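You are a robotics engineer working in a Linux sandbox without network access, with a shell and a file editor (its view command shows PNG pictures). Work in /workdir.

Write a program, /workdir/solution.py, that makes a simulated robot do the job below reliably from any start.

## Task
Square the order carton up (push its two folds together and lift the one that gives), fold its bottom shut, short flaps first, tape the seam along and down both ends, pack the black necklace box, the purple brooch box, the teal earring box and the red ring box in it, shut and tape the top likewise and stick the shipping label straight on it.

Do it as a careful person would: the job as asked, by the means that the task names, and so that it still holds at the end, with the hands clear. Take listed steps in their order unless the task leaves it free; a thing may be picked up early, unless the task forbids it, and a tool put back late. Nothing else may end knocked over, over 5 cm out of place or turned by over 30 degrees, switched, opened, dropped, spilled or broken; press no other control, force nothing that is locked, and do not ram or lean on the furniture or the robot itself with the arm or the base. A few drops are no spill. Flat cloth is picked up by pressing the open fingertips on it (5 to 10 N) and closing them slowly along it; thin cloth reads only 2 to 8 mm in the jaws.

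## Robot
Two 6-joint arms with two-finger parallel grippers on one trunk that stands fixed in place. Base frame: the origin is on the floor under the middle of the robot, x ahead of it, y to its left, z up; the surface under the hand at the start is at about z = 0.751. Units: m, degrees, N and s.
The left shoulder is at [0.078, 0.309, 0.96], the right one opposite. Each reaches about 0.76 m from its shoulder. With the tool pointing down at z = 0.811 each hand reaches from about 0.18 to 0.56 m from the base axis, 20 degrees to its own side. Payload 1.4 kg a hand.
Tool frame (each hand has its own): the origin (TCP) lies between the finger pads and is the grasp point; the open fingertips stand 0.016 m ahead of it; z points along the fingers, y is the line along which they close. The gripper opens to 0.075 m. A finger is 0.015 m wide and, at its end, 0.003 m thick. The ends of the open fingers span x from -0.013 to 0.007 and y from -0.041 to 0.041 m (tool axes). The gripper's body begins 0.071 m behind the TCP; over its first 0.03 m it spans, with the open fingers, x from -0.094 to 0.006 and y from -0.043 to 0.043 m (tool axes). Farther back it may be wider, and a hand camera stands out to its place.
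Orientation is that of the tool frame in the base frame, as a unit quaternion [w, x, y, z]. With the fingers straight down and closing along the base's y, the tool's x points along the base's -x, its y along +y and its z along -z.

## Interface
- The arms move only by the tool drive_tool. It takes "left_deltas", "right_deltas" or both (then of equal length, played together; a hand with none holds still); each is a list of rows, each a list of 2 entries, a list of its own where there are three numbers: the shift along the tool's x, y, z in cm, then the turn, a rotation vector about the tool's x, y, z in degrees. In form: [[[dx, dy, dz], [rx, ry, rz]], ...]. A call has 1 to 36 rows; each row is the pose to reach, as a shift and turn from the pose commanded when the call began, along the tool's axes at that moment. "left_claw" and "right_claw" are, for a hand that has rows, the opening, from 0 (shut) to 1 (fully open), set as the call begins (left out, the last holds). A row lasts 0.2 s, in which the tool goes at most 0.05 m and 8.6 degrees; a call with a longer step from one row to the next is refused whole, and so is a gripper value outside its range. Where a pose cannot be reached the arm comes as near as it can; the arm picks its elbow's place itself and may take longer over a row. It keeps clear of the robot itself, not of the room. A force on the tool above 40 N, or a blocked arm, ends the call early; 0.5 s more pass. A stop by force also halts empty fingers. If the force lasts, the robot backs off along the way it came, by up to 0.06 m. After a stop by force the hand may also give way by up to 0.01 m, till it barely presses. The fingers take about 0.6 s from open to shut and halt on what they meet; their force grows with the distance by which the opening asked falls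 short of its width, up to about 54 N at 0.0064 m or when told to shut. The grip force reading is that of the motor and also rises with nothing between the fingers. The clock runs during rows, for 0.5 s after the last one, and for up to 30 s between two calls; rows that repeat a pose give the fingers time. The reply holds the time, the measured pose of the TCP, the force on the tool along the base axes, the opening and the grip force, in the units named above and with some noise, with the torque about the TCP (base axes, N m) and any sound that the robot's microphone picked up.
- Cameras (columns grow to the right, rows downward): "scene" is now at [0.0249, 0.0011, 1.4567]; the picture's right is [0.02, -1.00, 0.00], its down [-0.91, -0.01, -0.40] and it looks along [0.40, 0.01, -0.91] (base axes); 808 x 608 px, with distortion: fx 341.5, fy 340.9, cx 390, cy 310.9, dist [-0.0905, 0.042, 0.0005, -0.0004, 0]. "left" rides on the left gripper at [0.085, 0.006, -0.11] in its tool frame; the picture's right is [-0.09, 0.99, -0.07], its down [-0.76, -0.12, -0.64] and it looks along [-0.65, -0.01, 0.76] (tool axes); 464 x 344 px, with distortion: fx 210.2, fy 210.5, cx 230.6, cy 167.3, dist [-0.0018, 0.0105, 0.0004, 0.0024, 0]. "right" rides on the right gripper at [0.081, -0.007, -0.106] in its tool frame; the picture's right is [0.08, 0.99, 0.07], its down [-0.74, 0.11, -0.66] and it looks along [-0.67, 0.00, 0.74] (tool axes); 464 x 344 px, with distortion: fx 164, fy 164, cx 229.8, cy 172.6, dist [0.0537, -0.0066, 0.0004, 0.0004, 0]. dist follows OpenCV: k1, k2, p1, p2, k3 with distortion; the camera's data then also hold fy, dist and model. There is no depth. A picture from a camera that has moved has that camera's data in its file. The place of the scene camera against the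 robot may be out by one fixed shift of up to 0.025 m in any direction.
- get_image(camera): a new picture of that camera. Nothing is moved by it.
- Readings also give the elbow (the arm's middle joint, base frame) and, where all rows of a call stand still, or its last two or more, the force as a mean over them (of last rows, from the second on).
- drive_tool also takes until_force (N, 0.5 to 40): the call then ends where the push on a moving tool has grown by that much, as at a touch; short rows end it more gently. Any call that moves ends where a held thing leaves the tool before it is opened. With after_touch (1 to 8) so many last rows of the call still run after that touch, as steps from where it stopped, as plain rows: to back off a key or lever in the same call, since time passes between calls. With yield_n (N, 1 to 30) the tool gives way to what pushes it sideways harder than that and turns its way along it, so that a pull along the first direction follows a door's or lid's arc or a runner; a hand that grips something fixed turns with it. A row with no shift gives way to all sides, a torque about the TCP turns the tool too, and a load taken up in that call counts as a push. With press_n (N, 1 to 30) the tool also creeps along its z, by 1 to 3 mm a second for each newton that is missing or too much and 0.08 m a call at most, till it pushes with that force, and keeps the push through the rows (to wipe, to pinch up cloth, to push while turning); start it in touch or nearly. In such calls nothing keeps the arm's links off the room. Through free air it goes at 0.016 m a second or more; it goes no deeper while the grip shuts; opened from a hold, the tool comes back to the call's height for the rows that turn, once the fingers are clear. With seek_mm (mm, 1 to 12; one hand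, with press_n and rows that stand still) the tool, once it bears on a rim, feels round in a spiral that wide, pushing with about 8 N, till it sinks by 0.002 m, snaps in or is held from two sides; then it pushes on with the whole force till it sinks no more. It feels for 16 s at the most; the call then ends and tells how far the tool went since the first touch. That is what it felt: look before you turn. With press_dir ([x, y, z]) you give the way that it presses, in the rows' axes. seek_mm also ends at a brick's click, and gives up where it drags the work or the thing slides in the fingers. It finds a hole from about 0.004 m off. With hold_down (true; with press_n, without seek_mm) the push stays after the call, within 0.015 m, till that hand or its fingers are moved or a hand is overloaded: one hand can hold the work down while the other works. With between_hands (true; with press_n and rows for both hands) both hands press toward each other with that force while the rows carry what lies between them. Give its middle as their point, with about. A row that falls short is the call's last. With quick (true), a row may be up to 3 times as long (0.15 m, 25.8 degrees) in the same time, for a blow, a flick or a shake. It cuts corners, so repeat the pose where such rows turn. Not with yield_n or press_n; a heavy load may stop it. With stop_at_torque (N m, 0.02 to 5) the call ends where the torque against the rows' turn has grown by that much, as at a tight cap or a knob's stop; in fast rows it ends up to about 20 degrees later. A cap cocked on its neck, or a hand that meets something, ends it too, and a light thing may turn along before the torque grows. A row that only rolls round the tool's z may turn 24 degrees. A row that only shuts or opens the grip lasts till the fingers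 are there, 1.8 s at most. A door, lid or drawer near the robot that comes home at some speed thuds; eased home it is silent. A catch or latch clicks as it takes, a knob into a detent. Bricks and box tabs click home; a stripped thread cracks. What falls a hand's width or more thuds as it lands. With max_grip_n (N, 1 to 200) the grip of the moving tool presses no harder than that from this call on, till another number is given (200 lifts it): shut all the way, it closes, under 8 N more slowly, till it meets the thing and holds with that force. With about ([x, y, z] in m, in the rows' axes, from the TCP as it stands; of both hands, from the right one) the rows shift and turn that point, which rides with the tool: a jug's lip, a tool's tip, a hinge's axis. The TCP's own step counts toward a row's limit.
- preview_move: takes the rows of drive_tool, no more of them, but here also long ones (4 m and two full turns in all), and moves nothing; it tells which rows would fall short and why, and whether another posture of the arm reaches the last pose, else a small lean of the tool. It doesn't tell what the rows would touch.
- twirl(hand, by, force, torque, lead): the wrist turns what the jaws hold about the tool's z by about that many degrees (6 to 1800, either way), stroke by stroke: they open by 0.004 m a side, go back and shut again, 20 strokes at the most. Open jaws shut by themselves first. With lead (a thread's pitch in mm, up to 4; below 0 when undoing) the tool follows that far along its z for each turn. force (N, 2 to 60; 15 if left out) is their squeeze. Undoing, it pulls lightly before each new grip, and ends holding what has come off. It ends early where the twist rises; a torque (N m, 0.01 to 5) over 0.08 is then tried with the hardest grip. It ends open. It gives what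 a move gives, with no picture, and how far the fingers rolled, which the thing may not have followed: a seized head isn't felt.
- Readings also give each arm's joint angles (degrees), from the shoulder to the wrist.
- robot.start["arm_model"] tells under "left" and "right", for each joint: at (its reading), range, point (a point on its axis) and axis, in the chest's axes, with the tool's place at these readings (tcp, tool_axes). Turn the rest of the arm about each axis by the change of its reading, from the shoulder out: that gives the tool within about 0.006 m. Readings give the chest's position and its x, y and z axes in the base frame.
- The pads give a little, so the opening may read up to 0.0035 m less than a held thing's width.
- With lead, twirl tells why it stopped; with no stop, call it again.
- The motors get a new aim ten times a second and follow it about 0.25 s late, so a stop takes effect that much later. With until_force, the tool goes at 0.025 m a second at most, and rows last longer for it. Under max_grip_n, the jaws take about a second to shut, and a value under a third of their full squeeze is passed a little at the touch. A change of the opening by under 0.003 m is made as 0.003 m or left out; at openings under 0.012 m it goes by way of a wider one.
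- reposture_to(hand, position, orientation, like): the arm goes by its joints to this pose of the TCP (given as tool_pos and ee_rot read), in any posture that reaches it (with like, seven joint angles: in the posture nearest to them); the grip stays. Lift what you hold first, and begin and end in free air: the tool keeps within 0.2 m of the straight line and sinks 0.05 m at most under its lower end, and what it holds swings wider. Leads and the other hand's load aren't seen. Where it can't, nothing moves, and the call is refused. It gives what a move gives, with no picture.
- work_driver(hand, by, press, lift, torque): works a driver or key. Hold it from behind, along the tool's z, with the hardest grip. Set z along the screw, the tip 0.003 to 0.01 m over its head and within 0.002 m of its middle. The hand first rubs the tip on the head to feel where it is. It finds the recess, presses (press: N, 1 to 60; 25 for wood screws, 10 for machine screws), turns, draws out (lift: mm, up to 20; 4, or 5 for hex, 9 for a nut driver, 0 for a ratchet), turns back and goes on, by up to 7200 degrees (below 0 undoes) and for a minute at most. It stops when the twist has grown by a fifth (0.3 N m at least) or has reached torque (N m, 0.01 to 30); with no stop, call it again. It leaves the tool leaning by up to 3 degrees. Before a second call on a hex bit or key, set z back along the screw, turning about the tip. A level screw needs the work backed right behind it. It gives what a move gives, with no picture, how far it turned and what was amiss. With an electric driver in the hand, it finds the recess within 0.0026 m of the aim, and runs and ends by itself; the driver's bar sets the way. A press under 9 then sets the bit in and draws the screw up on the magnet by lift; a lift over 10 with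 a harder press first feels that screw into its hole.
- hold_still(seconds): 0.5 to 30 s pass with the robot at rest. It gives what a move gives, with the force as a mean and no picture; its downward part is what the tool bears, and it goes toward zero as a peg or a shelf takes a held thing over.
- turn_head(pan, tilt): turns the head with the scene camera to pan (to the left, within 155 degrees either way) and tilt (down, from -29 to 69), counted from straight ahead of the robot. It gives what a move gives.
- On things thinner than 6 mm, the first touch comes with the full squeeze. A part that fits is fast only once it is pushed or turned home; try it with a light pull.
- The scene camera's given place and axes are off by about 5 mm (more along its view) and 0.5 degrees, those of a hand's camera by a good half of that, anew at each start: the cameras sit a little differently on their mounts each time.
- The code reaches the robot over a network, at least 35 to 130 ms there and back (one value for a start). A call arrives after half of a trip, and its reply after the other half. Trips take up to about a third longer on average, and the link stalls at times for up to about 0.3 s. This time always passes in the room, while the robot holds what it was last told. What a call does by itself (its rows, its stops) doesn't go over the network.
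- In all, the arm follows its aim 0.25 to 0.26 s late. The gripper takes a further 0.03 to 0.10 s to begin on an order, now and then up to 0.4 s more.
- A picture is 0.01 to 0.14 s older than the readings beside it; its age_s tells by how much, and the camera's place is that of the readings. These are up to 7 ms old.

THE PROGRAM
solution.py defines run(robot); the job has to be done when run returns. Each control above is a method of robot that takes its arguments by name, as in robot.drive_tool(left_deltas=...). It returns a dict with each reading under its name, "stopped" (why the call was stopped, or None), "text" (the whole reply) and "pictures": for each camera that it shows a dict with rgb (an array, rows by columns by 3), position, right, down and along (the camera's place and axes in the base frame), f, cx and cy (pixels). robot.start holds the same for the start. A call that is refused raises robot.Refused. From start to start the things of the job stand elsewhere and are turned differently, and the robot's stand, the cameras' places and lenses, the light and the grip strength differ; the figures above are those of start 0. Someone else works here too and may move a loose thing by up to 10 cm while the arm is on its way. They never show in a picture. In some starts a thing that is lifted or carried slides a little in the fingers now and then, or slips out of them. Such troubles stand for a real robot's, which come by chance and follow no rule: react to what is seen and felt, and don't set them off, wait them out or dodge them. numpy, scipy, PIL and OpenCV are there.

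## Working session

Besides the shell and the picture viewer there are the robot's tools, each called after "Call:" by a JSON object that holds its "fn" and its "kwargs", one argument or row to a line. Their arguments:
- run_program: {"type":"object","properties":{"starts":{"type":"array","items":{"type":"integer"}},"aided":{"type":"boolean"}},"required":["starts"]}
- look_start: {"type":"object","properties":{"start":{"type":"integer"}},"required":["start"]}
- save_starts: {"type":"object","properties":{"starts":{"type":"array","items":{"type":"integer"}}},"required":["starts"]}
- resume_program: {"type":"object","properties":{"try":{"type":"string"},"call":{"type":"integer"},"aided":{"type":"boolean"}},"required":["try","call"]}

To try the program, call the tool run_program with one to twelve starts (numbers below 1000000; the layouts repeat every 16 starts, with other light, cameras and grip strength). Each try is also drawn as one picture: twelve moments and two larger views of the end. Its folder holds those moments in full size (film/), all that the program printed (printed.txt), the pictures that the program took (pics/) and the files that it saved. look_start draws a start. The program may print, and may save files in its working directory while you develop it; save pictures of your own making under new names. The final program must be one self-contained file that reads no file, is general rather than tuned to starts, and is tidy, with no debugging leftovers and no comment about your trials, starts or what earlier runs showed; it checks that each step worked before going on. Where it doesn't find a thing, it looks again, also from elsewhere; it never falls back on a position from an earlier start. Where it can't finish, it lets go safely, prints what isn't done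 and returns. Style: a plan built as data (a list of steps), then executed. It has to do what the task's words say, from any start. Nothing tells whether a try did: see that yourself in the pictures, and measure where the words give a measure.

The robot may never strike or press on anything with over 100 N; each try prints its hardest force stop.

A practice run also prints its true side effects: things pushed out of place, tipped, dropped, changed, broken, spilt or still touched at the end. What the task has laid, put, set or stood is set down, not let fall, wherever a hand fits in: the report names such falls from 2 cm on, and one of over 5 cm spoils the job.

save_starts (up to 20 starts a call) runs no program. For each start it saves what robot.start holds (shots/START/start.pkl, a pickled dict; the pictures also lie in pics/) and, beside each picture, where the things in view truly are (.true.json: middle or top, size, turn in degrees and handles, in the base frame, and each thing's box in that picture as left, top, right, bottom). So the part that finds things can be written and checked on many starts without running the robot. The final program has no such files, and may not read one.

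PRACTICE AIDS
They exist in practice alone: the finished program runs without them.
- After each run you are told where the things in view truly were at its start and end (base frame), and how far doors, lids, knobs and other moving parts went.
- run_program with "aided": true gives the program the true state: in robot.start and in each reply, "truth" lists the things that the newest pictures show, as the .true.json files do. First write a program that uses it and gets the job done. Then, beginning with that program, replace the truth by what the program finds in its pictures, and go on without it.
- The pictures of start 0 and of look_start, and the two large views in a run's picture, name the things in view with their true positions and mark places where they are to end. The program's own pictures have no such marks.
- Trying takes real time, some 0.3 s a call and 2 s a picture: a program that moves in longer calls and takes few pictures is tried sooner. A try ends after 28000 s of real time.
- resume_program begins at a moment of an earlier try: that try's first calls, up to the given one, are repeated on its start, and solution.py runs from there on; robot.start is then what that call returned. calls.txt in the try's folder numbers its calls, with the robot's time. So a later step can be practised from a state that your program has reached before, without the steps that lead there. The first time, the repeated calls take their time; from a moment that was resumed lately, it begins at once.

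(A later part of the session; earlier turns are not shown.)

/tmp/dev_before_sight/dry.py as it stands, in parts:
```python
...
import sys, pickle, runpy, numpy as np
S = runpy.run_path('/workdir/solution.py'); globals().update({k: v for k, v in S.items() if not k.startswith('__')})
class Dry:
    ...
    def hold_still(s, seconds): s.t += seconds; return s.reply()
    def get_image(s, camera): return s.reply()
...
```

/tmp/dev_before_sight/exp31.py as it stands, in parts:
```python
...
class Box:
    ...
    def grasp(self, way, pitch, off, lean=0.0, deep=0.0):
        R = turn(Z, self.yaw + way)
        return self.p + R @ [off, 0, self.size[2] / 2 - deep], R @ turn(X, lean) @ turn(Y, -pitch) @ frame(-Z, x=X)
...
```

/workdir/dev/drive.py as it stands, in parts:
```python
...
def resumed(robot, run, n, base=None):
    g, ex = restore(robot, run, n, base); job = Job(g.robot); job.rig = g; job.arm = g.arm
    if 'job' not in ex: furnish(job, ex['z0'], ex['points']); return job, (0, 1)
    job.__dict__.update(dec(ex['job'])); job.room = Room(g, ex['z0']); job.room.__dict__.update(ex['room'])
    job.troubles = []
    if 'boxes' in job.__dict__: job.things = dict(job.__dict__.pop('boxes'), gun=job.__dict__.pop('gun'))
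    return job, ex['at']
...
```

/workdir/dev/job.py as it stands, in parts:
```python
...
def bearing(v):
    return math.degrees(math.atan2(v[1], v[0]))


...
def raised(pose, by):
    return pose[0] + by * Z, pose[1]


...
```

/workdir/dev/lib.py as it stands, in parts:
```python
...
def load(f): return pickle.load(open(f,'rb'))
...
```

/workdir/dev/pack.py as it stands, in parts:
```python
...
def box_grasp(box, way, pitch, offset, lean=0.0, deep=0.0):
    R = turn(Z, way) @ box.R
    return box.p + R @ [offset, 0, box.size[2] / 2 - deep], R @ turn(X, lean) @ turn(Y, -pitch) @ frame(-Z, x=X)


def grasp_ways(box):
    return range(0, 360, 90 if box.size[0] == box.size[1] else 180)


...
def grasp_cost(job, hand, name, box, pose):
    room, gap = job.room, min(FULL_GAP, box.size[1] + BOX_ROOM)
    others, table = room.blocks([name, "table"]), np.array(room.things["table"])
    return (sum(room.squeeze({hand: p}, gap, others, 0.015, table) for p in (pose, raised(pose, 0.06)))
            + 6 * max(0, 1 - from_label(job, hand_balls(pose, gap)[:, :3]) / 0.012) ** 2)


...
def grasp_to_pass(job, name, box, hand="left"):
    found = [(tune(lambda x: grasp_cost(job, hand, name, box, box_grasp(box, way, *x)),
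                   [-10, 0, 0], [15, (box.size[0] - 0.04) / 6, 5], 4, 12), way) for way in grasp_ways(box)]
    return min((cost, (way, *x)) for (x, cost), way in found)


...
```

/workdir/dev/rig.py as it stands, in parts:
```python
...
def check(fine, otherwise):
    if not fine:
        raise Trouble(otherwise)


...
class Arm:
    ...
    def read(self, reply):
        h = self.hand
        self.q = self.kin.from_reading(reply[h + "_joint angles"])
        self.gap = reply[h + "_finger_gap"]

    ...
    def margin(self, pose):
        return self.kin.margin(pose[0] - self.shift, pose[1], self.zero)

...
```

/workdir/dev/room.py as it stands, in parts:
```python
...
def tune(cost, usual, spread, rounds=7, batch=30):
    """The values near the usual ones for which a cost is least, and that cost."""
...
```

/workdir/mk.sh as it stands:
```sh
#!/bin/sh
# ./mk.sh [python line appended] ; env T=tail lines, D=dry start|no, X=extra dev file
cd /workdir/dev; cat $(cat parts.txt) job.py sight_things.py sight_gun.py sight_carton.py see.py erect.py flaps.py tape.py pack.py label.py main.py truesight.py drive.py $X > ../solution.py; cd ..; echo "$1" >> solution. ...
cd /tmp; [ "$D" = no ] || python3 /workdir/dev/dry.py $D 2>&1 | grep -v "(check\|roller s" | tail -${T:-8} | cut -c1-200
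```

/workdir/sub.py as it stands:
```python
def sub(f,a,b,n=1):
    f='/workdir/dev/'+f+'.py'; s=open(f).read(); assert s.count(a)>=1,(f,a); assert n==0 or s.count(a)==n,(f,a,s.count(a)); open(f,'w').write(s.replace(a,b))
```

View /tmp/v.png

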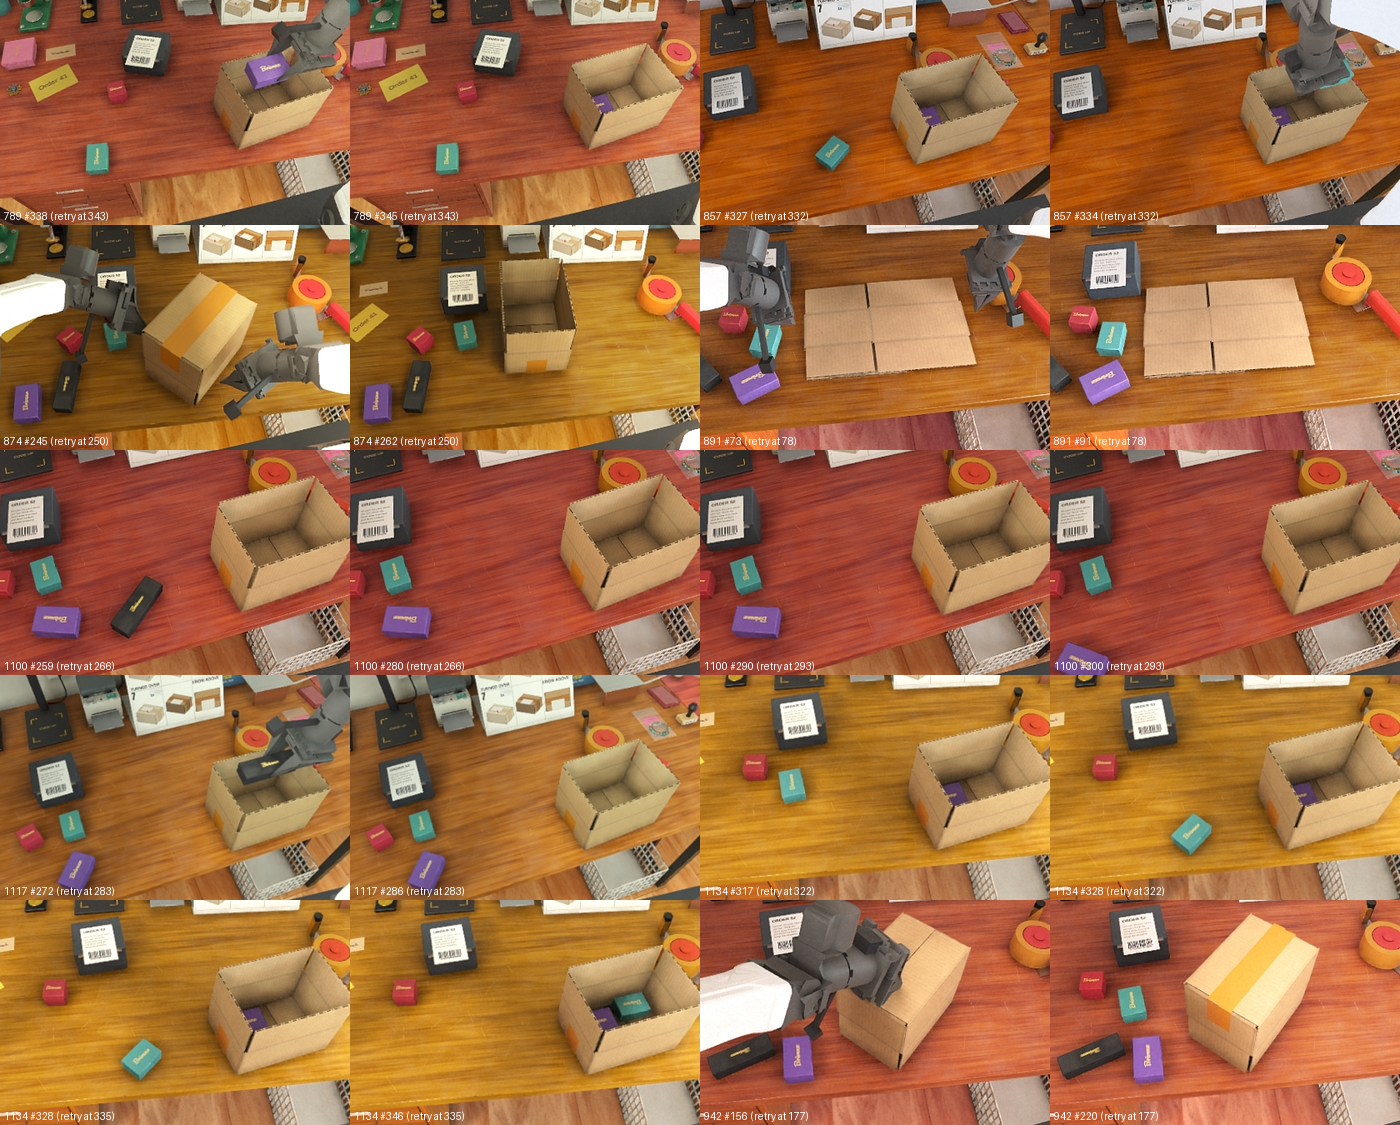

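```bash
cd /workdir && sed -n 338,344p runs/117_start789/calls.txt | cut -c1-200; python3 - <<'EOP'
import glob, re
from PIL import Image, ImageDraw
cases=[]
for d in sorted(glob.glob('runs/117_*')+glob.glob('runs/118_*')):
    L=[l.split() for l in open(d+'/calls.txt') if l[0].isdigit()]
    for l in L:
        if l[3]=='hold_still' and int(l[0])>40: cases.append((d,int(l[0]),L))
m=Image.new('RGB',(4*350,5*225))
for i,(d,n,L) in enumerate(cases):
    P=sorted(glob.glob(d+'/pics/*.png')); G=[int(l[0]) for l in L if l[3]=='get_image']
    pics=dict(zip(G[::-1],P[::-1]))
    fs={k:f for k,f in pics.items() if 'scene' in f or '942' in d}
    a=max(k for k in fs if k<n); b=min(k for k in fs if k>n)
    print(d[-9:], len(P)-len(G), n, ' '.join(pics[int(l[0])].split('_')[-1][0] if int(l[0]) in pics else l[3][0].upper() for l in L if n-9<=int(l[0])<=n+16))
    for j,k in enumerate((a,b)):
        im=Image.open(fs[k]).convert('RGB')
        im=(im.crop((200,150,620,420)) if 'scene' in fs[k] else im).resize((350,225),Image.LANCZOS)
        ImageDraw.Draw(im).text((4,210),'%s #%d (retry at %d)'%(d.split('start')[1],k,n),fill=(255,255,255))
        m.paste(im,(350*(2*(i%2)+j),225*(i//2)))
m.save('/tmp/v.png')
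EOP
```

```text
338 570.2 s drive_tool
339 572.4 s drive_tool
340 574.3 s drive_tool
341 575.1 s reposture_to
342 575.9 s reposture_to
343 577.0 s hold_still
344 578.2 s drive_tool
_start789 3 343 s s D l D D D R R H D D D D s s s s s D l D l D l D
_start857 3 332 D D D D s D r D D H D D D D s s s D D r D s s D r D
_start874 3 250 s s D r D D D R R H D D D D s s s s s D r D D D D s
_start891 3 78 D D D D D D D D s H s s D s D D D s D D s D D D D D
start1100 3 266 D D D s s D l D D H D D D D s s s s D l D D D D D D
start1100 3 293 D s D r D D D R R H D D D D s s s s s D r D D D D s
start1117 3 283 D D D D s D r D D H D D D D s s s s D r D D D D s D
start1134 3 322 D r D s s D l D D H D D D D s s s s D l D D H D D D
start1134 3 335 D s s s s D l D D H D D D D s s s s D l D l D l D D
_start942 3 177 D D D D D D D D D H D D D D D r D D D D D D D D s s
```

View /tmp/v.png

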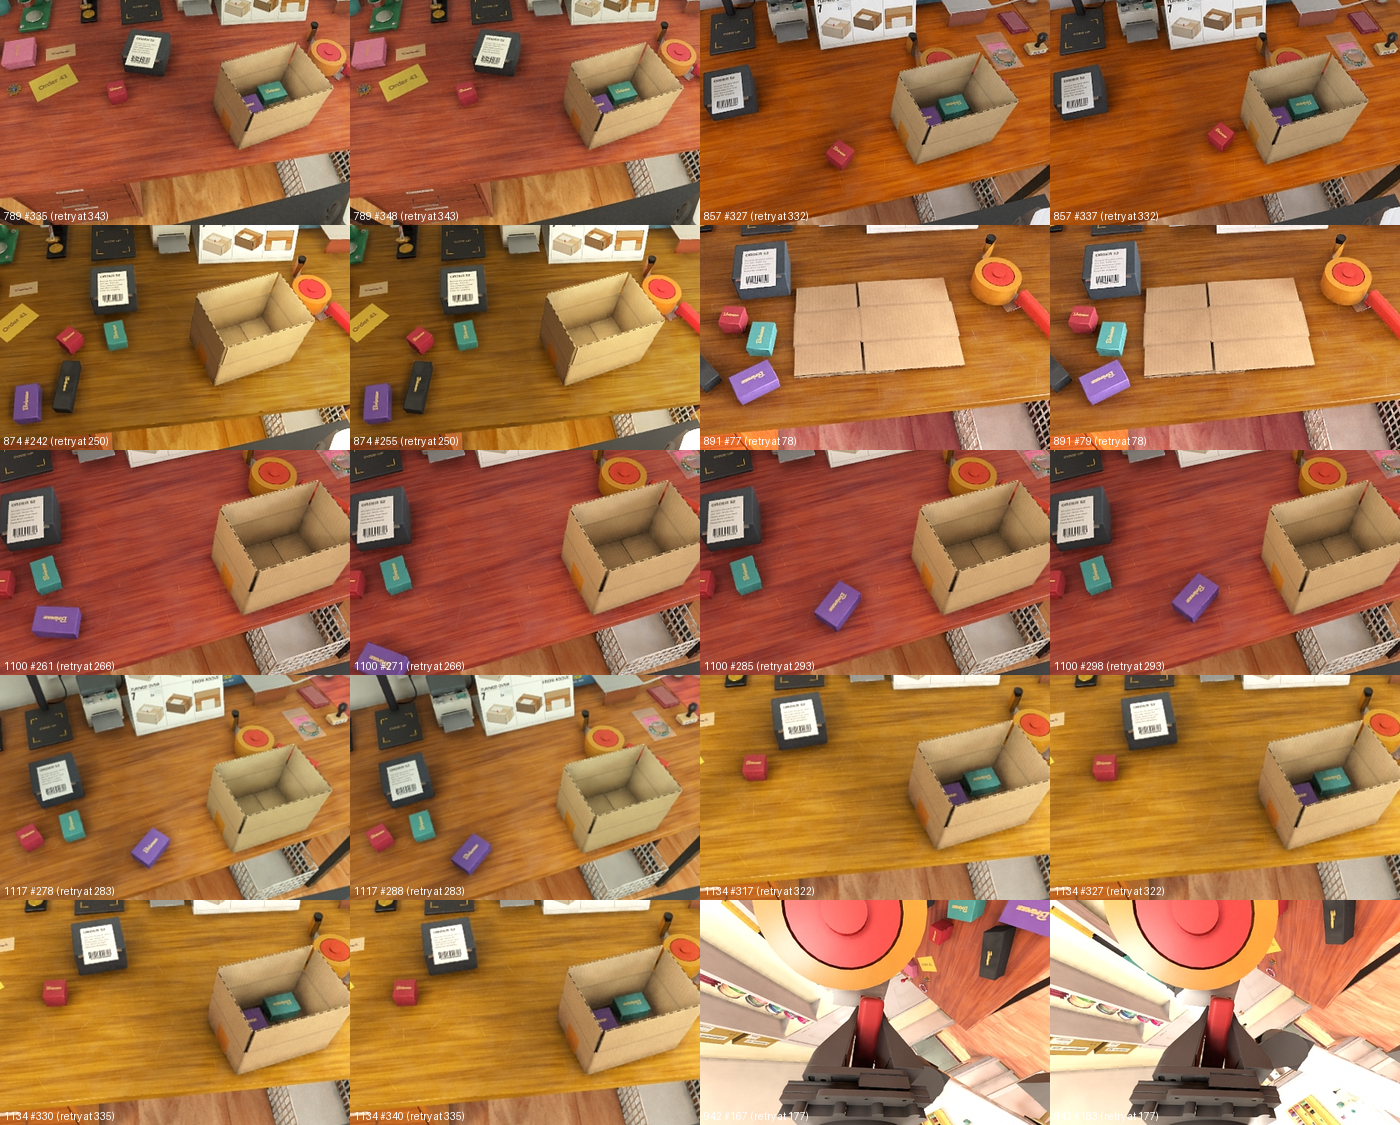

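```bash
cd /workdir && grep -n "reposture_to" -B14 -A8 solution.py | cut -c1-170; python3 - <<'EOP'
import glob, json
from PIL import Image, ImageDraw
import numpy as np
d='runs/118_start1134'
L=[l.split() for l in open(d+'/calls.txt') if l[0].isdigit()]
P=sorted(glob.glob(d+'/pics/*.png')); G=[int(l[0]) for l in L if l[3]=='get_image']
pics=dict(zip(G[::-1],P[::-1]))
ks=[k for k in sorted(pics) if 316<k<352 and 'left' in pics[k]]
m=Image.new('RGB',(3*464,2*344))
for i,k in enumerate(ks[:6]):
    j=json.load(open(pics[k][:-3]+'json')); print(k, pics[k][-14:], np.round(j['position'],3), np.round(j['along'],2), np.round(j['right'],2))
    m.paste(Image.open(pics[k]).convert('RGB'),(464*(i%3),344*(i//3)))
m.save('/tmp/v.png')
EOP
```

```text
298-        for h, path in poses.items():
299-            self.arm[h].sent = path[-1]
300-        stopped = reply["stopped"] or ("out of reach" in reply["text"] and "out of reach") or None
301-        if stopped:
302-            for h in HANDS:
303-                self.regain(h)
304-        return stopped
305-
306-    def regain(self, hand):
307-        """After a stop the commanded pose is unknown: command the present one afresh."""
308-        arm = self.arm[hand]
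309-        arm.want, arm.way, arm.push = arm.q, np.zeros(6), np.zeros(3)
310-        arm.sent = arm.kin.pose(arm.q)
311-        with suppress(self.robot.Refused):
312:            self.take(self.robot.reposture_to(hand=hand, position=arm.sent[0].tolist(), orientation=to_quat(arm.sent[1]),
313-                                              like=list(self.reply[hand + "_joint angles"])))
314-
315-    def play(self, paths, claws=None, push=None, **options):
316-        """Follow lists of joint angles, one per row."""
317-        n = max(len(path) for path in paths.values())
318-        before = {h: (self.arm[h].want, self.arm[h].way, self.arm[h].push) for h in paths}
319-        try:
320-            poses = {h: self.arm[h].commands(list(path) + [path[-1]] * (n - len(path)), (push or {}).get(h)) for h, path in paths.items()}
319 s/349_left.png [0.554 0.083 0.982] [ 0.32  0.3  -0.9 ] [-0.95  0.17 -0.28]
332 s/362_left.png [0.585 0.221 0.937] [ 0.1  -0.86 -0.5 ] [ 0.92 -0.1   0.37]
345 s/375_left.png [0.566 0.052 0.976] [ 0.29  0.46 -0.84] [-0.96  0.15 -0.25]
347 s/377_left.png [0.52  0.035 0.952] [ 0.09  0.75 -0.65] [-0.99  0.16  0.04]
349 s/379_left.png [0.523 0.24  0.954] [-0.08 -0.77 -0.64] [ 0.98 -0.18  0.09]
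```

View /tmp/v.png

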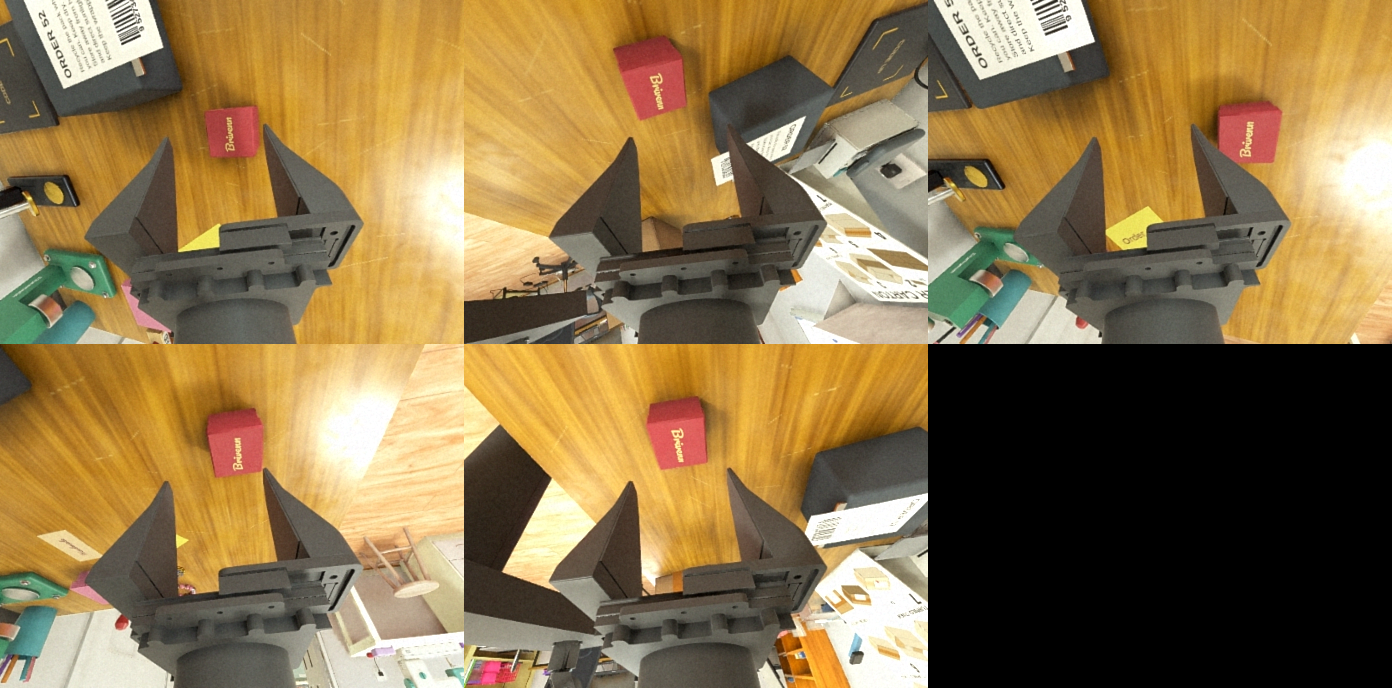

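```bash
cd /workdir && cat > solution.py <<'EOP'
def run(robot):
    s = robot.start
    print({k: s[k] for k in ("left_tool_pos", "left_ee_rot", "left_finger_gap", "left_grasp_force", "left_wrist_force", "stopped", "left_joint angles")})
    r = robot.get_image(camera="left")
    print([t for t in r.get("truth", []) if "ring box" in str(t)] if isinstance(r.get("truth"), list) else str(r.get("truth"))[:600])
    s = robot.hold_still(seconds=1)
    print(s["left_finger_gap"], s["left_grasp_force"])
EOP
```

```text
(no output)
```

Call:
{"fn": "resume_program", "kwargs": {
  "try": "118_start1134",
  "call": 321,
  "aided": true
}}

```text
start 1134: the program ran to its end; ended at 536 s after 2 calls; force stops 0; side effects: order ring is still touched; picture: runs/119_start1134/film.png
truly, at the start (base frame, m): order carton middle [0.486, -0.214, 0.757], turned -106.0 degrees; black necklace box middle [0.437, 0.129, 0.77], turned 14.0 degrees; order carton inside top [0.446, -0.202, 0.831], turned -106.0 degrees; purple brooch box middle [0.405, 0.022, 0.772], turned -95.0 degrees; teal earring box middle [0.542, 0.036, 0.771], turned -88.0 degrees; red ring box middle [0.607, 0.113, 0.776], turned -99.0 degrees; shipping label middle [0.685, -0.004, 0.831], turned -90.0 degrees; order carton back bottom flap middle [0.366, -0.331, 0.766], turned to 0.0 degrees (shut 90.0, open 0.0); order carton front bottom flap middle [0.405, -0.191, 0.757], turned to 0.0 degrees (shut 90.0, open 0.0); order carton left bottom flap middle [0.417, -0.161, 0.763], turned to 0.0 degrees (shut 90.0, open 0.0); order carton back wall middle [0.447, -0.353, 0.766], turned to 178.0 degrees (shut 90.0, open 0.0); order carton left wall middle [0.495, -0.182, 0.763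], turned to 2.0 degrees (shut 90.0, open 0.0); order carton back top flap middle [0.528, -0.376, 0.766], turned to 0.0 degrees (shut 90.0, open 0.0); order carton front top flap middle [0.568, -0.236, 0.757], turned to 0.0 degrees (shut 90.0, open 0.0); order carton left top flap middle [0.573, -0.204, 0.763], turned to 0.0 degrees (shut 90.0, open 0.0); red tape gun middle [0.538, -0.57, 0.785], turned 0.0 degrees
truly, at the end (base frame, m): order carton middle [0.34, -0.34, 0.805], turned 95.0 degrees; black necklace box middle [0.37, -0.301, 0.776], turned -3.0 degrees; purple brooch box middle [0.431, -0.282, 0.778], turned -177.0 degrees; teal earring box middle [0.459, -0.378, 0.777], turned 2.0 degrees; red ring box middle [0.606, 0.113, 0.776], turned -99.0 degrees; shipping label middle [0.685, -0.004, 0.831], turned -90.0 degrees; label feeder middle [0.711, -0.004, 0.793], turned -90.0 degrees; order slip middle [0.703, 0.301, 0.756], turned -152.0 degrees; order carton left top flap middle [0.423, -0.436, 0.886], turned to -0.6 degrees (shut 90.0, open 0.0); order carton front top flap middle [0.34, -0.34, 0.889], turned to 0.4 degrees (shut 90.0, open 0.0); hang tag middle [0.816, 0.259, 0.756], turned -91.0 degrees; order carton left wall middle [0.423, -0.436, 0.805], turned to 87.3 degrees (shut 90.0, open 0.0); order carton back top flap middle [0.488, -0.32, 0.889], turned to -1.3 degrees (shut 90.0, open 0.0); order carton left bottom flap middle [0.418, -0.399, 0.761], turned to 89.9 degrees (shut 90.0, open 0.0); order carton right top flap middle [0.404, -0.224, 0.886], turned to 1.2 degrees (shut 90.0, open 0.0); gift box lid middle [0.83, 0.384, 0.783], turned 177.0 degrees
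truly, parts that move: order carton back bottom flap turns from 90 (shut) to 0 (open) degrees: 0 at the start, -14.8 to 90.3 on the way, 90.2 at the end; order carton front bottom flap turns from 90 (shut) to 0 (open) degrees: 0 at the start, -0.8 to 90.4 on the way, 90.2 at the end; order carton left bottom flap turns from 90 (shut) to 0 (open) degrees: 0 at the start, -0.1 to 162.1 on the way, 89.9 at the end; order carton back wall turns from 90 (shut) to 0 (open) degrees: 178 at the start, 45 to 178 on the way, 92.7 at the end; order carton left wall turns from 90 (shut) to 0 (open) degrees: 2 at the start, 2 to 135 on the way, 87.3 at the end; order carton back top flap turns from 90 (shut) to 0 (open) degrees: 0 at the start, -2.9 to 2.2 on the way, -1.3 at the end; order carton front top flap turns from 90 (shut) to 0 (open) degrees: 0 at the start, -3.1 to 3.3 on the way, 0.4 at the end; order carton left top flap turns from 90 (shut) to 0 (open) degrees: 0 at the start, -0.6 to 0 on the way, -0.6 at the end
{'left_tool_pos': [0.607, 0.1134, 0.7944], 'left_ee_rot': [-0.054, -0.643, 0.724, -0.246], 'left_finger_gap': 0.0524, 'left_grasp_force': 13.8, 'left_wrist_force': [-0.4, -0.1, 1.5], 'stopped': None, 'left_joint angles': [8.4, 64.4, 0.0, 58.2, 38.6, 67.3, 95.5]}
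[{'name': 'teal earring box', 'centre': [0.459, -0.378, 0.777], 'size': [0.05, 0.07, 0.03], 'yaw': 2.0, 'tilt': 0, 'foot_top_z': [0.762, 0.792]}, {'name': 'red ring box', 'centre': [0.606, 0.113, 0.776], 'size': [0.048, 0.048, 0.04], 'yaw': -99.0, 'tilt': 1, 'foot_top_z': [0.756, 0.797]}]
0.0524 14.7
```

```bash
cd /workdir && cp dev/final_117.txt solution.py; ls runs/119_start1134/pics; grep -n "def grip" -A16 dev/rig.py
```

```text
367_left.json
367_left.png
242:    def grip(self, claws, rows=1, **options):
243-        return self.send({h: [self.arm[h].sent] * rows for h in claws}, claws, **options)
244-
245-    def look(self, camera):
246-        """A picture, with the camera's place put right."""
247-        reply = self.robot.get_image(camera=camera)
248-        view = View(reply["pictures"][camera])
249-        view.camera = camera
250-        if camera in HANDS:
251-            arm, (p, R) = self.arm[camera], self.seat[camera]
252-            arm.q = arm.kin.joints(view.p + view.R @ p, view.R @ R)
253-            view.reading = arm.q, arm.bent, arm.way
254-        self.correct(view)
255-        after_look(self, view, reply)
256-        return view
257-
258-    def correct(self, view):
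```

```bash
cd /workdir && python3 - <<'EOP'
import glob, re, collections
import numpy as np
W={'black':42,'purple':54,'teal':50,'red':48}
res=collections.defaultdict(list)
for f in sorted(glob.glob('runs/0[89]*_start*/log.txt')+glob.glob('runs/1*_start*/log.txt')):
    L=[l for l in open(f) if not l.startswith('  aside')]
    for i,l in enumerate(L[:-3]):
        m=re.match(r'  SEE (\w+) \w+ box ([lr]) ',l)
        if m and all(x.startswith('#') for x in L[i+1:i+3]):
            g=[re.search(r' g([\d.]+)',x) for x in L[i+1:i+4]]
            if g[0] and g[1] and float(g[0][1])-float(g[1][1])>3 and float(g[1][1])>20:
                res[m[1],m[2]].append((round(float(g[1][1])-W[m[1]],1), round(float(g[2][1])-W[m[1]],1) if g[2] else None, f.split('/')[1]))
for k,v in sorted(res.items()):
    a=np.array([x[0] for x in v]); s=sorted(v,key=lambda x:x[0]); print(k,len(v),np.percentile(a,[5,50,95]).round(1), s[:2], s[-3:])
EOP
```

```text
('black', 'l') 49 [-1.1 -0.9 -0.7] [(-1.1, -1.1, '091_start65'), (-1.1, -1.1, '091_start69')] [(-0.7, -1.1, '104_start422'), (0.4, 0.4, '095_start117'), (0.6, 0.6, '088_start53')]
('black', 'r') 61 [-1.1 -1.  -0.8] [(-1.1, -1.1, '080_start54'), (-1.1, -1.1, '088_start56')] [(-0.7, -0.7, '095_start116'), (-0.7, -0.7, '104_start408'), (-0.7, -0.7, '104_start413')]
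('purple', 'l') 57 [-1.4 -1.2 -0.9] [(-1.5, -1.5, '091_start64'), (-1.4, -1.4, '088_start58')] [(-0.9, -0.9, '091_start71'), (-0.9, -0.9, '104_start405'), (-0.6, -0.9, '104_start405')]
('purple', 'r') 60 [-1.4 -1.2 -0.9] [(-1.5, -1.5, '113_start564'), (-1.4, -1.4, '088_start56')] [(-0.9, -0.9, '104_start405'), (-0.7, -0.7, '095_start117'), (-0.4, -0.4, '091_start67')]
('red', 'l') 63 [-1.1 -0.7  3.5] [(-1.1, -1.1, '088_start56'), (-1.1, -1.1, '091_start64')] [(3.9, 3.9, '104_start430'), (3.9, -20.7, '113_start606'), (4.3, None, '104_start430')]
('red', 'r') 60 [-1.  -0.9 -0.7] [(-1.1, -1.1, '091_start64'), (-1.1, -1.1, '091_start73')] [(-0.7, -1.0, '113_start606'), (-0.5, -0.5, '113_start638'), (-0.3, -0.3, '104_start430')]
('teal', 'l') 73 [-1.4 -1.2  0.2] [(-4.2, -39.0, '113_start571'), (-1.8, -1.8, '113_start571')] [(0.5, 0.5, '104_start408'), (0.8, 0.8, '115_start571'), (0.8, 0.8, '116_start571')]
('teal', 'r') 63 [-1.4 -1.2 -1. ] [(-1.6, -1.6, '095_start118'), (-1.5, -1.5, '113_start564')] [(-1.0, -1.0, '113_start505'), (-1.0, -1.0, '113_start644'), (-0.6, -0.6, '115_start571')]
```

View /workdir/runs/119_start1134/pics/367_left.png

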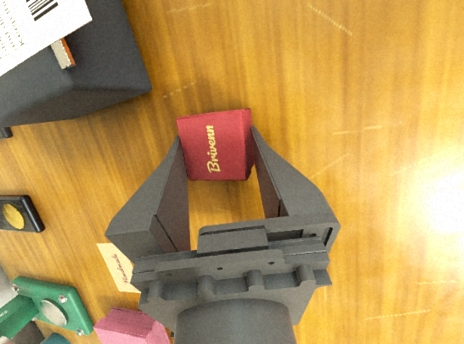

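```bash
cd /workdir && cat dev/dry.py | tail -22 | cut -c1-200; grep -n ">> 7 2" -B1 -A14 runs/113_start606/log.txt | head -24 | cut -c1-150; grep -n ">> 7 2" -B1 runs/104_start430/log.txt | head -2
```

```text
        s.pose = {h: a.sent for h, a in rig.arm.items()}; s.truth = list(truth.values())
    def reply(s):
        r = dict(s.start, stopped=None, text='', clock=s.t, truth=s.truth); s.n += 1
        for h in HANDS:
            q = s.kin[h].joints(*s.pose[h]); d = s.kin[h].side
            r[h + '_joint angles'] = [-d * q[0], q[1], 0, q[2], q[3], d * q[4] + 90, -d * q[5]]; r[h + '_finger_gap'] = s.gap[h]
        return r
    def drive_tool(s, **k):
        for h in HANDS:
            if h + '_deltas' in k:
                rows = k[h + '_deltas']; assert 1 <= len(rows) <= 36; p, R = s.pose[h]; last = p, R; m = 3 if k.get('quick') else 1
                for d, r in rows:
                    new = p + R @ d / 100, R @ from_rotvec(r); a, b = apart(last, new); last = new
                    if a > .05 * m or b > 8.6 * m: raise s.Refused('step too long')
                s.pose[h] = last
                if h + '_claw' in k: s.gap[h] = k[h + '_claw'] * .075
        s.t += .5 + .2 * len(rows); return s.reply()
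    def hold_still(s, seconds): s.t += seconds; return s.reply()
    def get_image(s, camera): return s.reply()
    def turn_head(s, pan, tilt): return s.reply()
    def reposture_to(s, hand, position, orientation, like=None): s.pose[hand] = np.array(position), from_quat(orientation); return s.reply()
r = Dry(int(sys.argv[1]) if len(sys.argv) > 1 else 3); run(r); print('dry ok: %d calls, %.0f s' % (r.n, r.t))
447-CHECKPOINT take_out_fallen_box 0.0 s 316
448:>> 7 2 pack_box
449-PIC 317s 
450-  SEE red ring box s 2.46 [601 112] y82 ERR [-2 -1 0] 1.2 
451-#318 t=516 l[598 112 852] e[-3 0 -2] f[-1 0 1] g70.8  
452-PIC 319l 
453-  SEE red ring box l 2.69 [602 115] y83 ERR [-1 1 0] 2.0 
454-#320 t=518 l[601 116 792] e[-1 1 -2] f[0 0 -1] g70.8  
455-#321 t=520 l[602 117 789] e[0 2 -5] f[0 0 0] g51.9  
456-#322 t=522 l[603 117 844] e[1 2 0] f[0 0 0] g27.3 stopped in row 4 (left hand): the held thing left the tool; the commanded pose is now the measur
457-#323 t=523 l[604 118 844] e[0 0 -1] f[0 0 0] g18.3 stopped (left hand): the held thing left the tool; the commanded pose is now the measured one 
458-#324 t=524 r[264 -506 1014] e[0 0 0] f[0 0 0] g0.0  
459-TROUBLE pack_box a move was stopped (stopped in row 4 (left hand): the held thing left the tool; the commanded pose is now the measured one) [2686
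460-PIC 325s 
461->> 7 - let_go
462-#327 t=526 l[604 118 844] e[0 0 -1] f[0 0 0] g0.0  
--
483-CHECKPOINT take_out_fallen_box 1.3 s 337
484:>> 7 2 pack_box
485-PIC 338s 
486-  SEE red ring box s 2.41 [609 114] y76 ERR [-3 -1 0] 2.3 
487-#339 t=542 l[609 114 853] e[-1 1 -1] f[0 0 0] g69.6  
488-PIC 340l 
489-  SEE red ring box l 2.53 [611 118] y75 ERR [-2 4 0] 0.8 
454-CHECKPOINT take_out_fallen_box 0.0 s 321
455:>> 7 2 pack_box
```

```bash
cd /workdir && D=no ./mk.sh "BYE=0" && cp solution.py /tmp/devsol.py && cp dev/final_117.txt solution.py && head -12 dev/dry.py | cut -c1-220 && cat > /tmp/ways.py <<'EOP'
import sys
src=open('/workdir/dev/dry.py').read().replace('/workdir/solution.py','/tmp/devsol.py').rsplit('\nr = Dry',1)[0]
exec(src)
for run_, n in (((113,606),316),((104,430),321)):
    r=Dry(14); job,at=resumed(r,run_,n)
    name='red ring box'; box=job.things[name]
    print(run_, box.p.round(3), round(bearing(box.R[:,0])))
    for way in grasp_ways(box):
        f=lambda x: grasp_cost(job,'left',name,box,box_grasp(box,way,*x))
        for rounds,batch in ((4,12),(7,30)):
            sp=np.array([15,(box.size[0]-0.04)/6,5])
            x,c=tune(f,[-10,0,0],sp,rounds,batch)
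            pose=box_grasp(box,way,*x)
            print(' ',way,x.round(3),'cost %.1f prior %.1f'%(c,0.1*np.sum(((x-[-10,0,0])/sp)**2)),'margin %.0f %.0f'%(job.arm['left'].margin(pose),job.arm['left'].margin(raised(pose,.06))), end=' |')
        print()
EOP
cd /tmp && python3 /tmp/ways.py 2>&1 | tail -14
```

```text
# dry run of solution.py on a purely kinematic robot
import sys, pickle, runpy, numpy as np
S = runpy.run_path('/workdir/solution.py'); globals().update({k: v for k, v in S.items() if not k.startswith('__')})
class Dry:
    DRY = 1
    class Refused(Exception): pass
    def __init__(s, n):
        s.start = pickle.load(open(f'/workdir/shots/{n}/start.pkl', 'rb')); s.kin = {h: Kinematics(h) for h in HANDS}
        s.pose = {h: s.kin[h].pose(s.kin[h].from_reading(s.start['arm_model'][h]['at'])) for h in HANDS}; s.gap = dict(left=.075, right=.075); s.t = 0; s.truth = []; s.n = 0
    def adopt(s, rig, truth):
        s.pose = {h: a.sent for h, a in rig.arm.items()}; s.truth = list(truth.values())
    def reply(s):
(113, 606) [0.602 0.112 0.774] 83
  0 [-41.578   0.    -11.897] cost 0.2 prior 1.0 margin 13 9 |  0 [-24.866   0.    -14.197] cost 0.0 prior 0.9 margin 15 11 |
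  90 [-28.054   0.     -0.387] cost 0.0 prior 0.1 margin 16 12 |  90 [-27.616   0.      0.144] cost 0.0 prior 0.1 margin 16 12 |
  180 [13.264  0.    15.057] cost 0.0 prior 1.1 margin 16 13 |  180 [ 3.839 -0.    14.262] cost 0.0 prior 0.9 margin 15 11 |
  tune <module> [0.298 -0.004 12] 161.4 0:lm-39 1:lm-39
  270 [ 0.298 -0.004 12.134] cost 161.4 prior 1.4 margin -39 -39 |  tune <module> [-3 -0.006 23] 133.6 0:lm-34 1:lm-34
  270 [-2.899 -0.006 23.025] cost 133.6 prior 3.9 margin -34 -34 |
(104, 430) [0.604 0.111 0.773] 81
  0 [-17.521   0.001 -15.299] cost 0.1 prior 1.0 margin 15 10 |  0 [-24.016   0.    -14.847] cost 0.0 prior 1.0 margin 15 11 |
  90 [-28.058  -0.     -0.197] cost 0.0 prior 0.1 margin 16 12 |  90 [-27.916   0.      0.432] cost 0.0 prior 0.1 margin 16 12 |
  180 [19.917 -0.001 15.377] cost 0.0 prior 1.4 margin 15 12 |  180 [ 3.842 -0.    15.083] cost 0.0 prior 1.0 margin 15 11 |
  tune <module> [-0.26 -0.003 12] 170.8 0:lm-41 1:lm-41
  270 [-0.26  -0.003 12.151] cost 170.8 prior 1.3 margin -41 -41 |  tune <module> [-4 -0.005 23] 142.4 0:lm-36 1:lm-36
  270 [-3.586 -0.005 22.659] cost 142.4 prior 3.6 margin -36 -36 |
```

```bash
cd /workdir && cat > /tmp/e.py <<'EOP'
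from sub import sub
sub('pack', '''    found = [(tune(lambda x: grasp_cost(job, hand, name, box, box_grasp(box, way, *x)),
                   [-10, 0, 0], [15, (box.size[0] - 0.04) / 6, 5], 4, 12), way) for way in grasp_ways(box)]
    return min((cost, (way, *x)) for (x, cost), way in found)
''', '''    """The handiest grasp. Fingers that lean sideways hold a box by its edges only, which counts against them."""
    found = [(tune(lambda x: grasp_cost(job, hand, name, box, box_grasp(box, way, *x)),
                   [-10, 0, 0], [15, (box.size[0] - 0.04) / 6, 5], 4, 12), way) for way in grasp_ways(box)]
    return min((cost + (lean / 10) ** 2, cost, (way, pitch, offset, lean)) for ((pitch, offset, lean), cost), way in found)[1:]
''')
sub('pack', '''    check(abs(job.arm[hand].gap + 0.001 - job.things[name].size[1]) < 0.005, f''', '''    check(-0.006 < job.arm[hand].gap - job.things[name].size[1] < 0.0065, f''')
EOP
PYTHONPATH=. python3 /tmp/e.py; D=no ./mk.sh "BYE=0" && cp solution.py /tmp/devsol.py; cat > /tmp/ways2.py <<'EOP'
src=open('/workdir/dev/dry.py').read().replace('/workdir/solution.py','/tmp/devsol.py').rsplit('\nr = Dry',1)[0]
exec(src)
for run_, n, name in (((113,606),316,'red ring box'),((104,430),321,'red ring box'),((113,571),340,'teal earring box'),((113,571),340,'red ring box')):
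    job,at=resumed(Dry(14),run_,n); c,h=grasp_to_pass(job,name,job.things[name]); print(run_,name,round(c,1),np.round(h,3))
EOP
(cd /tmp; python3 /tmp/ways2.py | grep -v tune); ./final.sh && cp solution.py dev/final_120.txt; diff dev/final_117.txt solution.py
```

```text
(113, 606) red ring box 0.0 [ 90.    -28.054   0.     -0.387]
(104, 430) red ring box 0.0 [ 90.    -28.058  -0.     -0.197]
(113, 571) teal earring box 7.8 [  0.    -50.664   0.007  -7.062]
(113, 571) red ring box 0.2 [180.     -4.1    -0.003  11.493]
undefined set()
unused set() set()
2722 lines; longest 148
2403a2404
>     """The handiest grasp. Fingers that lean sideways hold a box by its edges only, which counts against them."""
2406c2407
<     return min((cost, (way, *x)) for (x, cost), way in found)
---
>     return min((cost + (lean / 10) ** 2, cost, (way, pitch, offset, lean)) for ((pitch, offset, lean), cost), way in found)[1:]
2410c2411
<     check(abs(job.arm[hand].gap + 0.001 - job.things[name].size[1]) < 0.005, f"the {name} is not between the fingers")
---
>     check(-0.006 < job.arm[hand].gap - job.things[name].size[1] < 0.0065, f"the {name} is not between the fingers")
```

Call:
{"fn": "run_program", "kwargs": {
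  "starts": [2014,2030,2043,2054,2069,2080,2098,2116,2137,2154,2172,2191]
}}

```text
start 2014: the program ran to its end; ended at 859 s after 496 calls; force stops 0; side effects: none; picture: runs/120_start2014/film.png
truly, at the start (base frame, m): order carton middle [0.486, -0.214, 0.757], turned -106.0 degrees; black necklace box middle [0.437, 0.129, 0.77], turned 14.0 degrees; order carton inside top [0.446, -0.202, 0.831], turned -106.0 degrees; purple brooch box middle [0.405, 0.022, 0.772], turned -95.0 degrees; teal earring box middle [0.542, 0.036, 0.771], turned -88.0 degrees; red ring box middle [0.607, 0.113, 0.776], turned -99.0 degrees; shipping label middle [0.685, -0.004, 0.831], turned -90.0 degrees; order carton front bottom flap middle [0.405, -0.191, 0.757], turned to 0.0 degrees (shut 90.0, open 0.0); order carton left bottom flap middle [0.417, -0.161, 0.763], turned to 0.0 degrees (shut 90.0, open 0.0); order carton back bottom flap middle [0.366, -0.331, 0.766], turned to 0.0 degrees (shut 90.0, open 0.0); order carton left wall middle [0.495, -0.182, 0.763], turned to 2.0 degrees (shut 90.0, open 0.0); order carton back wall middle [0.447, -0.353, 0.766], turned to 178.0 degrees (shut 90.0, open 0.0); order carton left top flap middle [0.573, -0.204, 0.763], turned to 0.0 degrees (shut 90.0, open 0.0); order carton front top flap middle [0.568, -0.236, 0.757], turned to 0.0 degrees (shut 90.0, open 0.0); order carton back top flap middle [0.528, -0.376, 0.766], turned to 0.0 degrees (shut 90.0, open 0.0)
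truly, at the end (base frame, m): order carton middle [0.41, -0.264, 0.805], turned 133.0 degrees; red ring box middle [0.496, -0.271, 0.782], turned 44.0 degrees; shipping label middle [0.449, -0.234, 0.854], turned -137.0 degrees; order carton front top flap middle [0.437, -0.239, 0.852], turned to 90.3 degrees (shut 90.0, open 0.0); order carton left top flap middle [0.508, -0.264, 0.849], turned to 90.0 degrees (shut 90.0, open 0.0); red tape gun middle [0.539, -0.571, 0.785], turned 0.0 degrees; order carton left wall middle [0.534, -0.29, 0.805], turned to 87.4 degrees (shut 90.0, open 0.0); order carton right top flap middle [0.416, -0.159, 0.849], turned to 90.0 degrees (shut 90.0, open 0.0); order carton back top flap middle [0.487, -0.184, 0.852], turned to 90.3 degrees (shut 90.0, open 0.0); order carton right wall middle [0.39, -0.133, 0.805], turned to 87.4 degrees (shut 90.0, open 0.0)
truly, parts that move: order carton front bottom flap turns from 90 (shut) to 0 (open) degrees: 0 at the start, -0.8 to 90.4 on the way, 90 at the end; order carton left bottom flap turns from 90 (shut) to 0 (open) degrees: 0 at the start, 0 to 165.9 on the way, 89.8 at the end; order carton back bottom flap turns from 90 (shut) to 0 (open) degrees: 0 at the start, -7.3 to 90.3 on the way, 90 at the end; order carton left wall turns from 90 (shut) to 0 (open) degrees: 2 at the start, 2 to 135 on the way, 87.4 at the end; order carton back wall turns from 90 (shut) to 0 (open) degrees: 178 at the start, 45 to 178 on the way, 92.6 at the end; order carton left top flap turns from 90 (shut) to 0 (open) degrees: 0 at the start, 0 to 128.6 on the way, 90 at the end; order carton front top flap turns from 90 (shut) to 0 (open) degrees: 0 at the start, -1 to 90.3 on the way, 90.3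 at the end; order carton back top flap turns from 90 (shut) to 0 (open) degrees: 0 at the start, -3 to 90.3 on the way, 90.3 at the end
The order is packed, taped and labelled.

start 2030: the program ran to its end; ended at 830 s after 498 calls; force stops 0; side effects: none; picture: runs/120_start2030/film.png
truly, at the start (base frame, m): order carton middle [0.486, -0.214, 0.757], turned -106.0 degrees; black necklace box middle [0.437, 0.129, 0.77], turned 14.0 degrees; order carton inside top [0.446, -0.202, 0.831], turned -106.0 degrees; purple brooch box middle [0.405, 0.022, 0.772], turned -95.0 degrees; teal earring box middle [0.542, 0.036, 0.771], turned -88.0 degrees; red ring box middle [0.607, 0.113, 0.776], turned -99.0 degrees; shipping label middle [0.685, -0.004, 0.831], turned -90.0 degrees; order carton front bottom flap middle [0.405, -0.191, 0.757], turned to 0.0 degrees (shut 90.0, open 0.0); order carton back bottom flap middle [0.366, -0.331, 0.766], turned to 0.0 degrees (shut 90.0, open 0.0); order carton left bottom flap middle [0.417, -0.161, 0.763], turned to 0.0 degrees (shut 90.0, open 0.0); order carton back wall middle [0.447, -0.353, 0.766], turned to 178.0 degrees (shut 90.0, open 0.0); order carton left wall middle [0.495, -0.182, 0.763], turned to 2.0 degrees (shut 90.0, open 0.0); order carton front top flap middle [0.568, -0.236, 0.757], turned to 0.0 degrees (shut 90.0, open 0.0); order carton left top flap middle [0.573, -0.204, 0.763], turned to 0.0 degrees (shut 90.0, open 0.0); order carton back top flap middle [0.528, -0.376, 0.766], turned to 0.0 degrees (shut 90.0, open 0.0)
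truly, at the end (base frame, m): order carton middle [0.417, -0.266, 0.805], turned 133.0 degrees; red ring box middle [0.504, -0.271, 0.782], turned 44.0 degrees; shipping label middle [0.448, -0.231, 0.854], turned -137.0 degrees; order carton front top flap middle [0.444, -0.241, 0.852], turned to 90.3 degrees (shut 90.0, open 0.0); red tape gun middle [0.534, -0.565, 0.785], turned 2.0 degrees; order carton left top flap middle [0.515, -0.265, 0.849], turned to 90.0 degrees (shut 90.0, open 0.0); order carton left wall middle [0.541, -0.291, 0.805], turned to 87.3 degrees (shut 90.0, open 0.0); order carton right top flap middle [0.423, -0.161, 0.849], turned to 90.0 degrees (shut 90.0, open 0.0); order carton back top flap middle [0.494, -0.185, 0.852], turned to 90.3 degrees (shut 90.0, open 0.0); order carton right wall middle [0.397, -0.135, 0.805], turned to 87.3 degrees (shut 90.0, open 0.0)
truly, parts that move: order carton front bottom flap turns from 90 (shut) to 0 (open) degrees: 0 at the start, -0.7 to 90.4 on the way, 90.1 at the end; order carton back bottom flap turns from 90 (shut) to 0 (open) degrees: 0 at the start, -9.5 to 90.3 on the way, 90 at the end; order carton left bottom flap turns from 90 (shut) to 0 (open) degrees: 0 at the start, 0 to 164.6 on the way, 89.8 at the end; order carton back wall turns from 90 (shut) to 0 (open) degrees: 178 at the start, 45 to 178 on the way, 92.7 at the end; order carton left wall turns from 90 (shut) to 0 (open) degrees: 2 at the start, 2 to 135 on the way, 87.3 at the end; order carton front top flap turns from 90 (shut) to 0 (open) degrees: 0 at the start, -3.8 to 90.3 on the way, 90.3 at the end; order carton left top flap turns from 90 (shut) to 0 (open) degrees: 0 at the start, -0.3 to 128.5 on the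 way, 90 at the end; order carton back top flap turns from 90 (shut) to 0 (open) degrees: 0 at the start, -2.8 to 90.3 on the way, 90.3 at the end
The order is packed, taped and labelled.

start 2043: the program ran to its end; ended at 890 s after 523 calls; force stops 0; side effects: none; picture: runs/120_start2043/film.png
truly, at the start (base frame, m): black necklace box middle [0.503, 0.251, 0.767], turned 124.0 degrees; order carton inside top [0.503, -0.051, 0.829], turned -135.0 degrees; purple brooch box middle [0.437, 0.13, 0.769], turned 19.0 degrees; teal earring box middle [0.532, 0.101, 0.768], turned -110.0 degrees; red ring box middle [0.6, 0.167, 0.773], turned -106.0 degrees; shipping label middle [0.689, 0.094, 0.828], turned -95.0 degrees; order carton right bottom flap middle [0.35, -0.149, 0.757], turned to -0.0 degrees (shut 90.0, open 0.0); order carton back bottom flap middle [0.371, -0.123, 0.763], turned to 0.0 degrees (shut 90.0, open 0.0); order carton back wall middle [0.431, -0.183, 0.763], turned to 178.0 degrees (shut 90.0, open 0.0); order carton front bottom flap middle [0.474, -0.021, 0.755], turned to 0.0 degrees (shut 90.0, open 0.0); order carton back top flap middle [0.49, -0.242, 0.763], turned to 0.0 degrees (shut 90.0, open 0.0); order carton left bottom flap middle [0.499, 0.0, 0.761], turned to 0.0 degrees (shut 90.0, open 0.0); order carton left wall middle [0.556, -0.057, 0.761], turned to 2.0 degrees (shut 90.0, open 0.0); order carton front top flap middle [0.593, -0.14, 0.755], turned to 0.0 degrees (shut 90.0, open 0.0); order carton left top flap middle [0.613, -0.115, 0.761], turned to 0.0 degrees (shut 90.0, open 0.0); label feeder middle [0.715, 0.092, 0.791], turned -95.0 degrees
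truly, at the end (base frame, m): order carton middle [0.416, -0.258, 0.802], turned 133.0 degrees; red ring box middle [0.502, -0.265, 0.779], turned -46.0 degrees; shipping label middle [0.449, -0.227, 0.851], turned -137.0 degrees; order carton front top flap middle [0.443, -0.233, 0.849], turned to 90.3 degrees (shut 90.0, open 0.0); red tape gun middle [0.544, -0.447, 0.782], turned 14.0 degrees; order carton left top flap middle [0.515, -0.257, 0.846], turned to 90.0 degrees (shut 90.0, open 0.0); order carton left wall middle [0.541, -0.283, 0.802], turned to 87.4 degrees (shut 90.0, open 0.0); order carton front bottom flap middle [0.443, -0.233, 0.755], turned to 90.0 degrees (shut 90.0, open 0.0); order carton right top flap middle [0.422, -0.153, 0.846], turned to 90.0 degrees (shut 90.0, open 0.0); order carton back top flap middle [0.494, -0.178, 0.849], turned to 90.3 degrees (shut 90.0, open 0.0)
truly, parts that move: order carton right bottom flap turns from 90 (shut) to 0 (open) degrees: -0 at the start, -0.2 to 166.2 on the way, 89.7 at the end; order carton back bottom flap turns from 90 (shut) to 0 (open) degrees: 0 at the start, -6.7 to 90.3 on the way, 90 at the end; order carton back wall turns from 90 (shut) to 0 (open) degrees: 178 at the start, 45 to 178 on the way, 92.6 at the end; order carton front bottom flap turns from 90 (shut) to 0 (open) degrees: 0 at the start, -1.4 to 90.4 on the way, 90 at the end; order carton back top flap turns from 90 (shut) to 0 (open) degrees: 0 at the start, -2.8 to 90.3 on the way, 90.3 at the end; order carton left bottom flap turns from 90 (shut) to 0 (open) degrees: 0 at the start, 0 to 165.7 on the way, 89.7 at the end; order carton left wall turns from 90 (shut) to 0 (open) degrees: 2 at the start, 2 to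 135 on the way, 87.4 at the end; order carton front top flap turns from 90 (shut) to 0 (open) degrees: 0 at the start, -1.3 to 90.4 on the way, 90.3 at the end
The order is packed, taped and labelled.

start 2054: the program ran to its end; ended at 826 s after 479 calls; force stops 0; side effects: none; picture: runs/120_start2054/film.png
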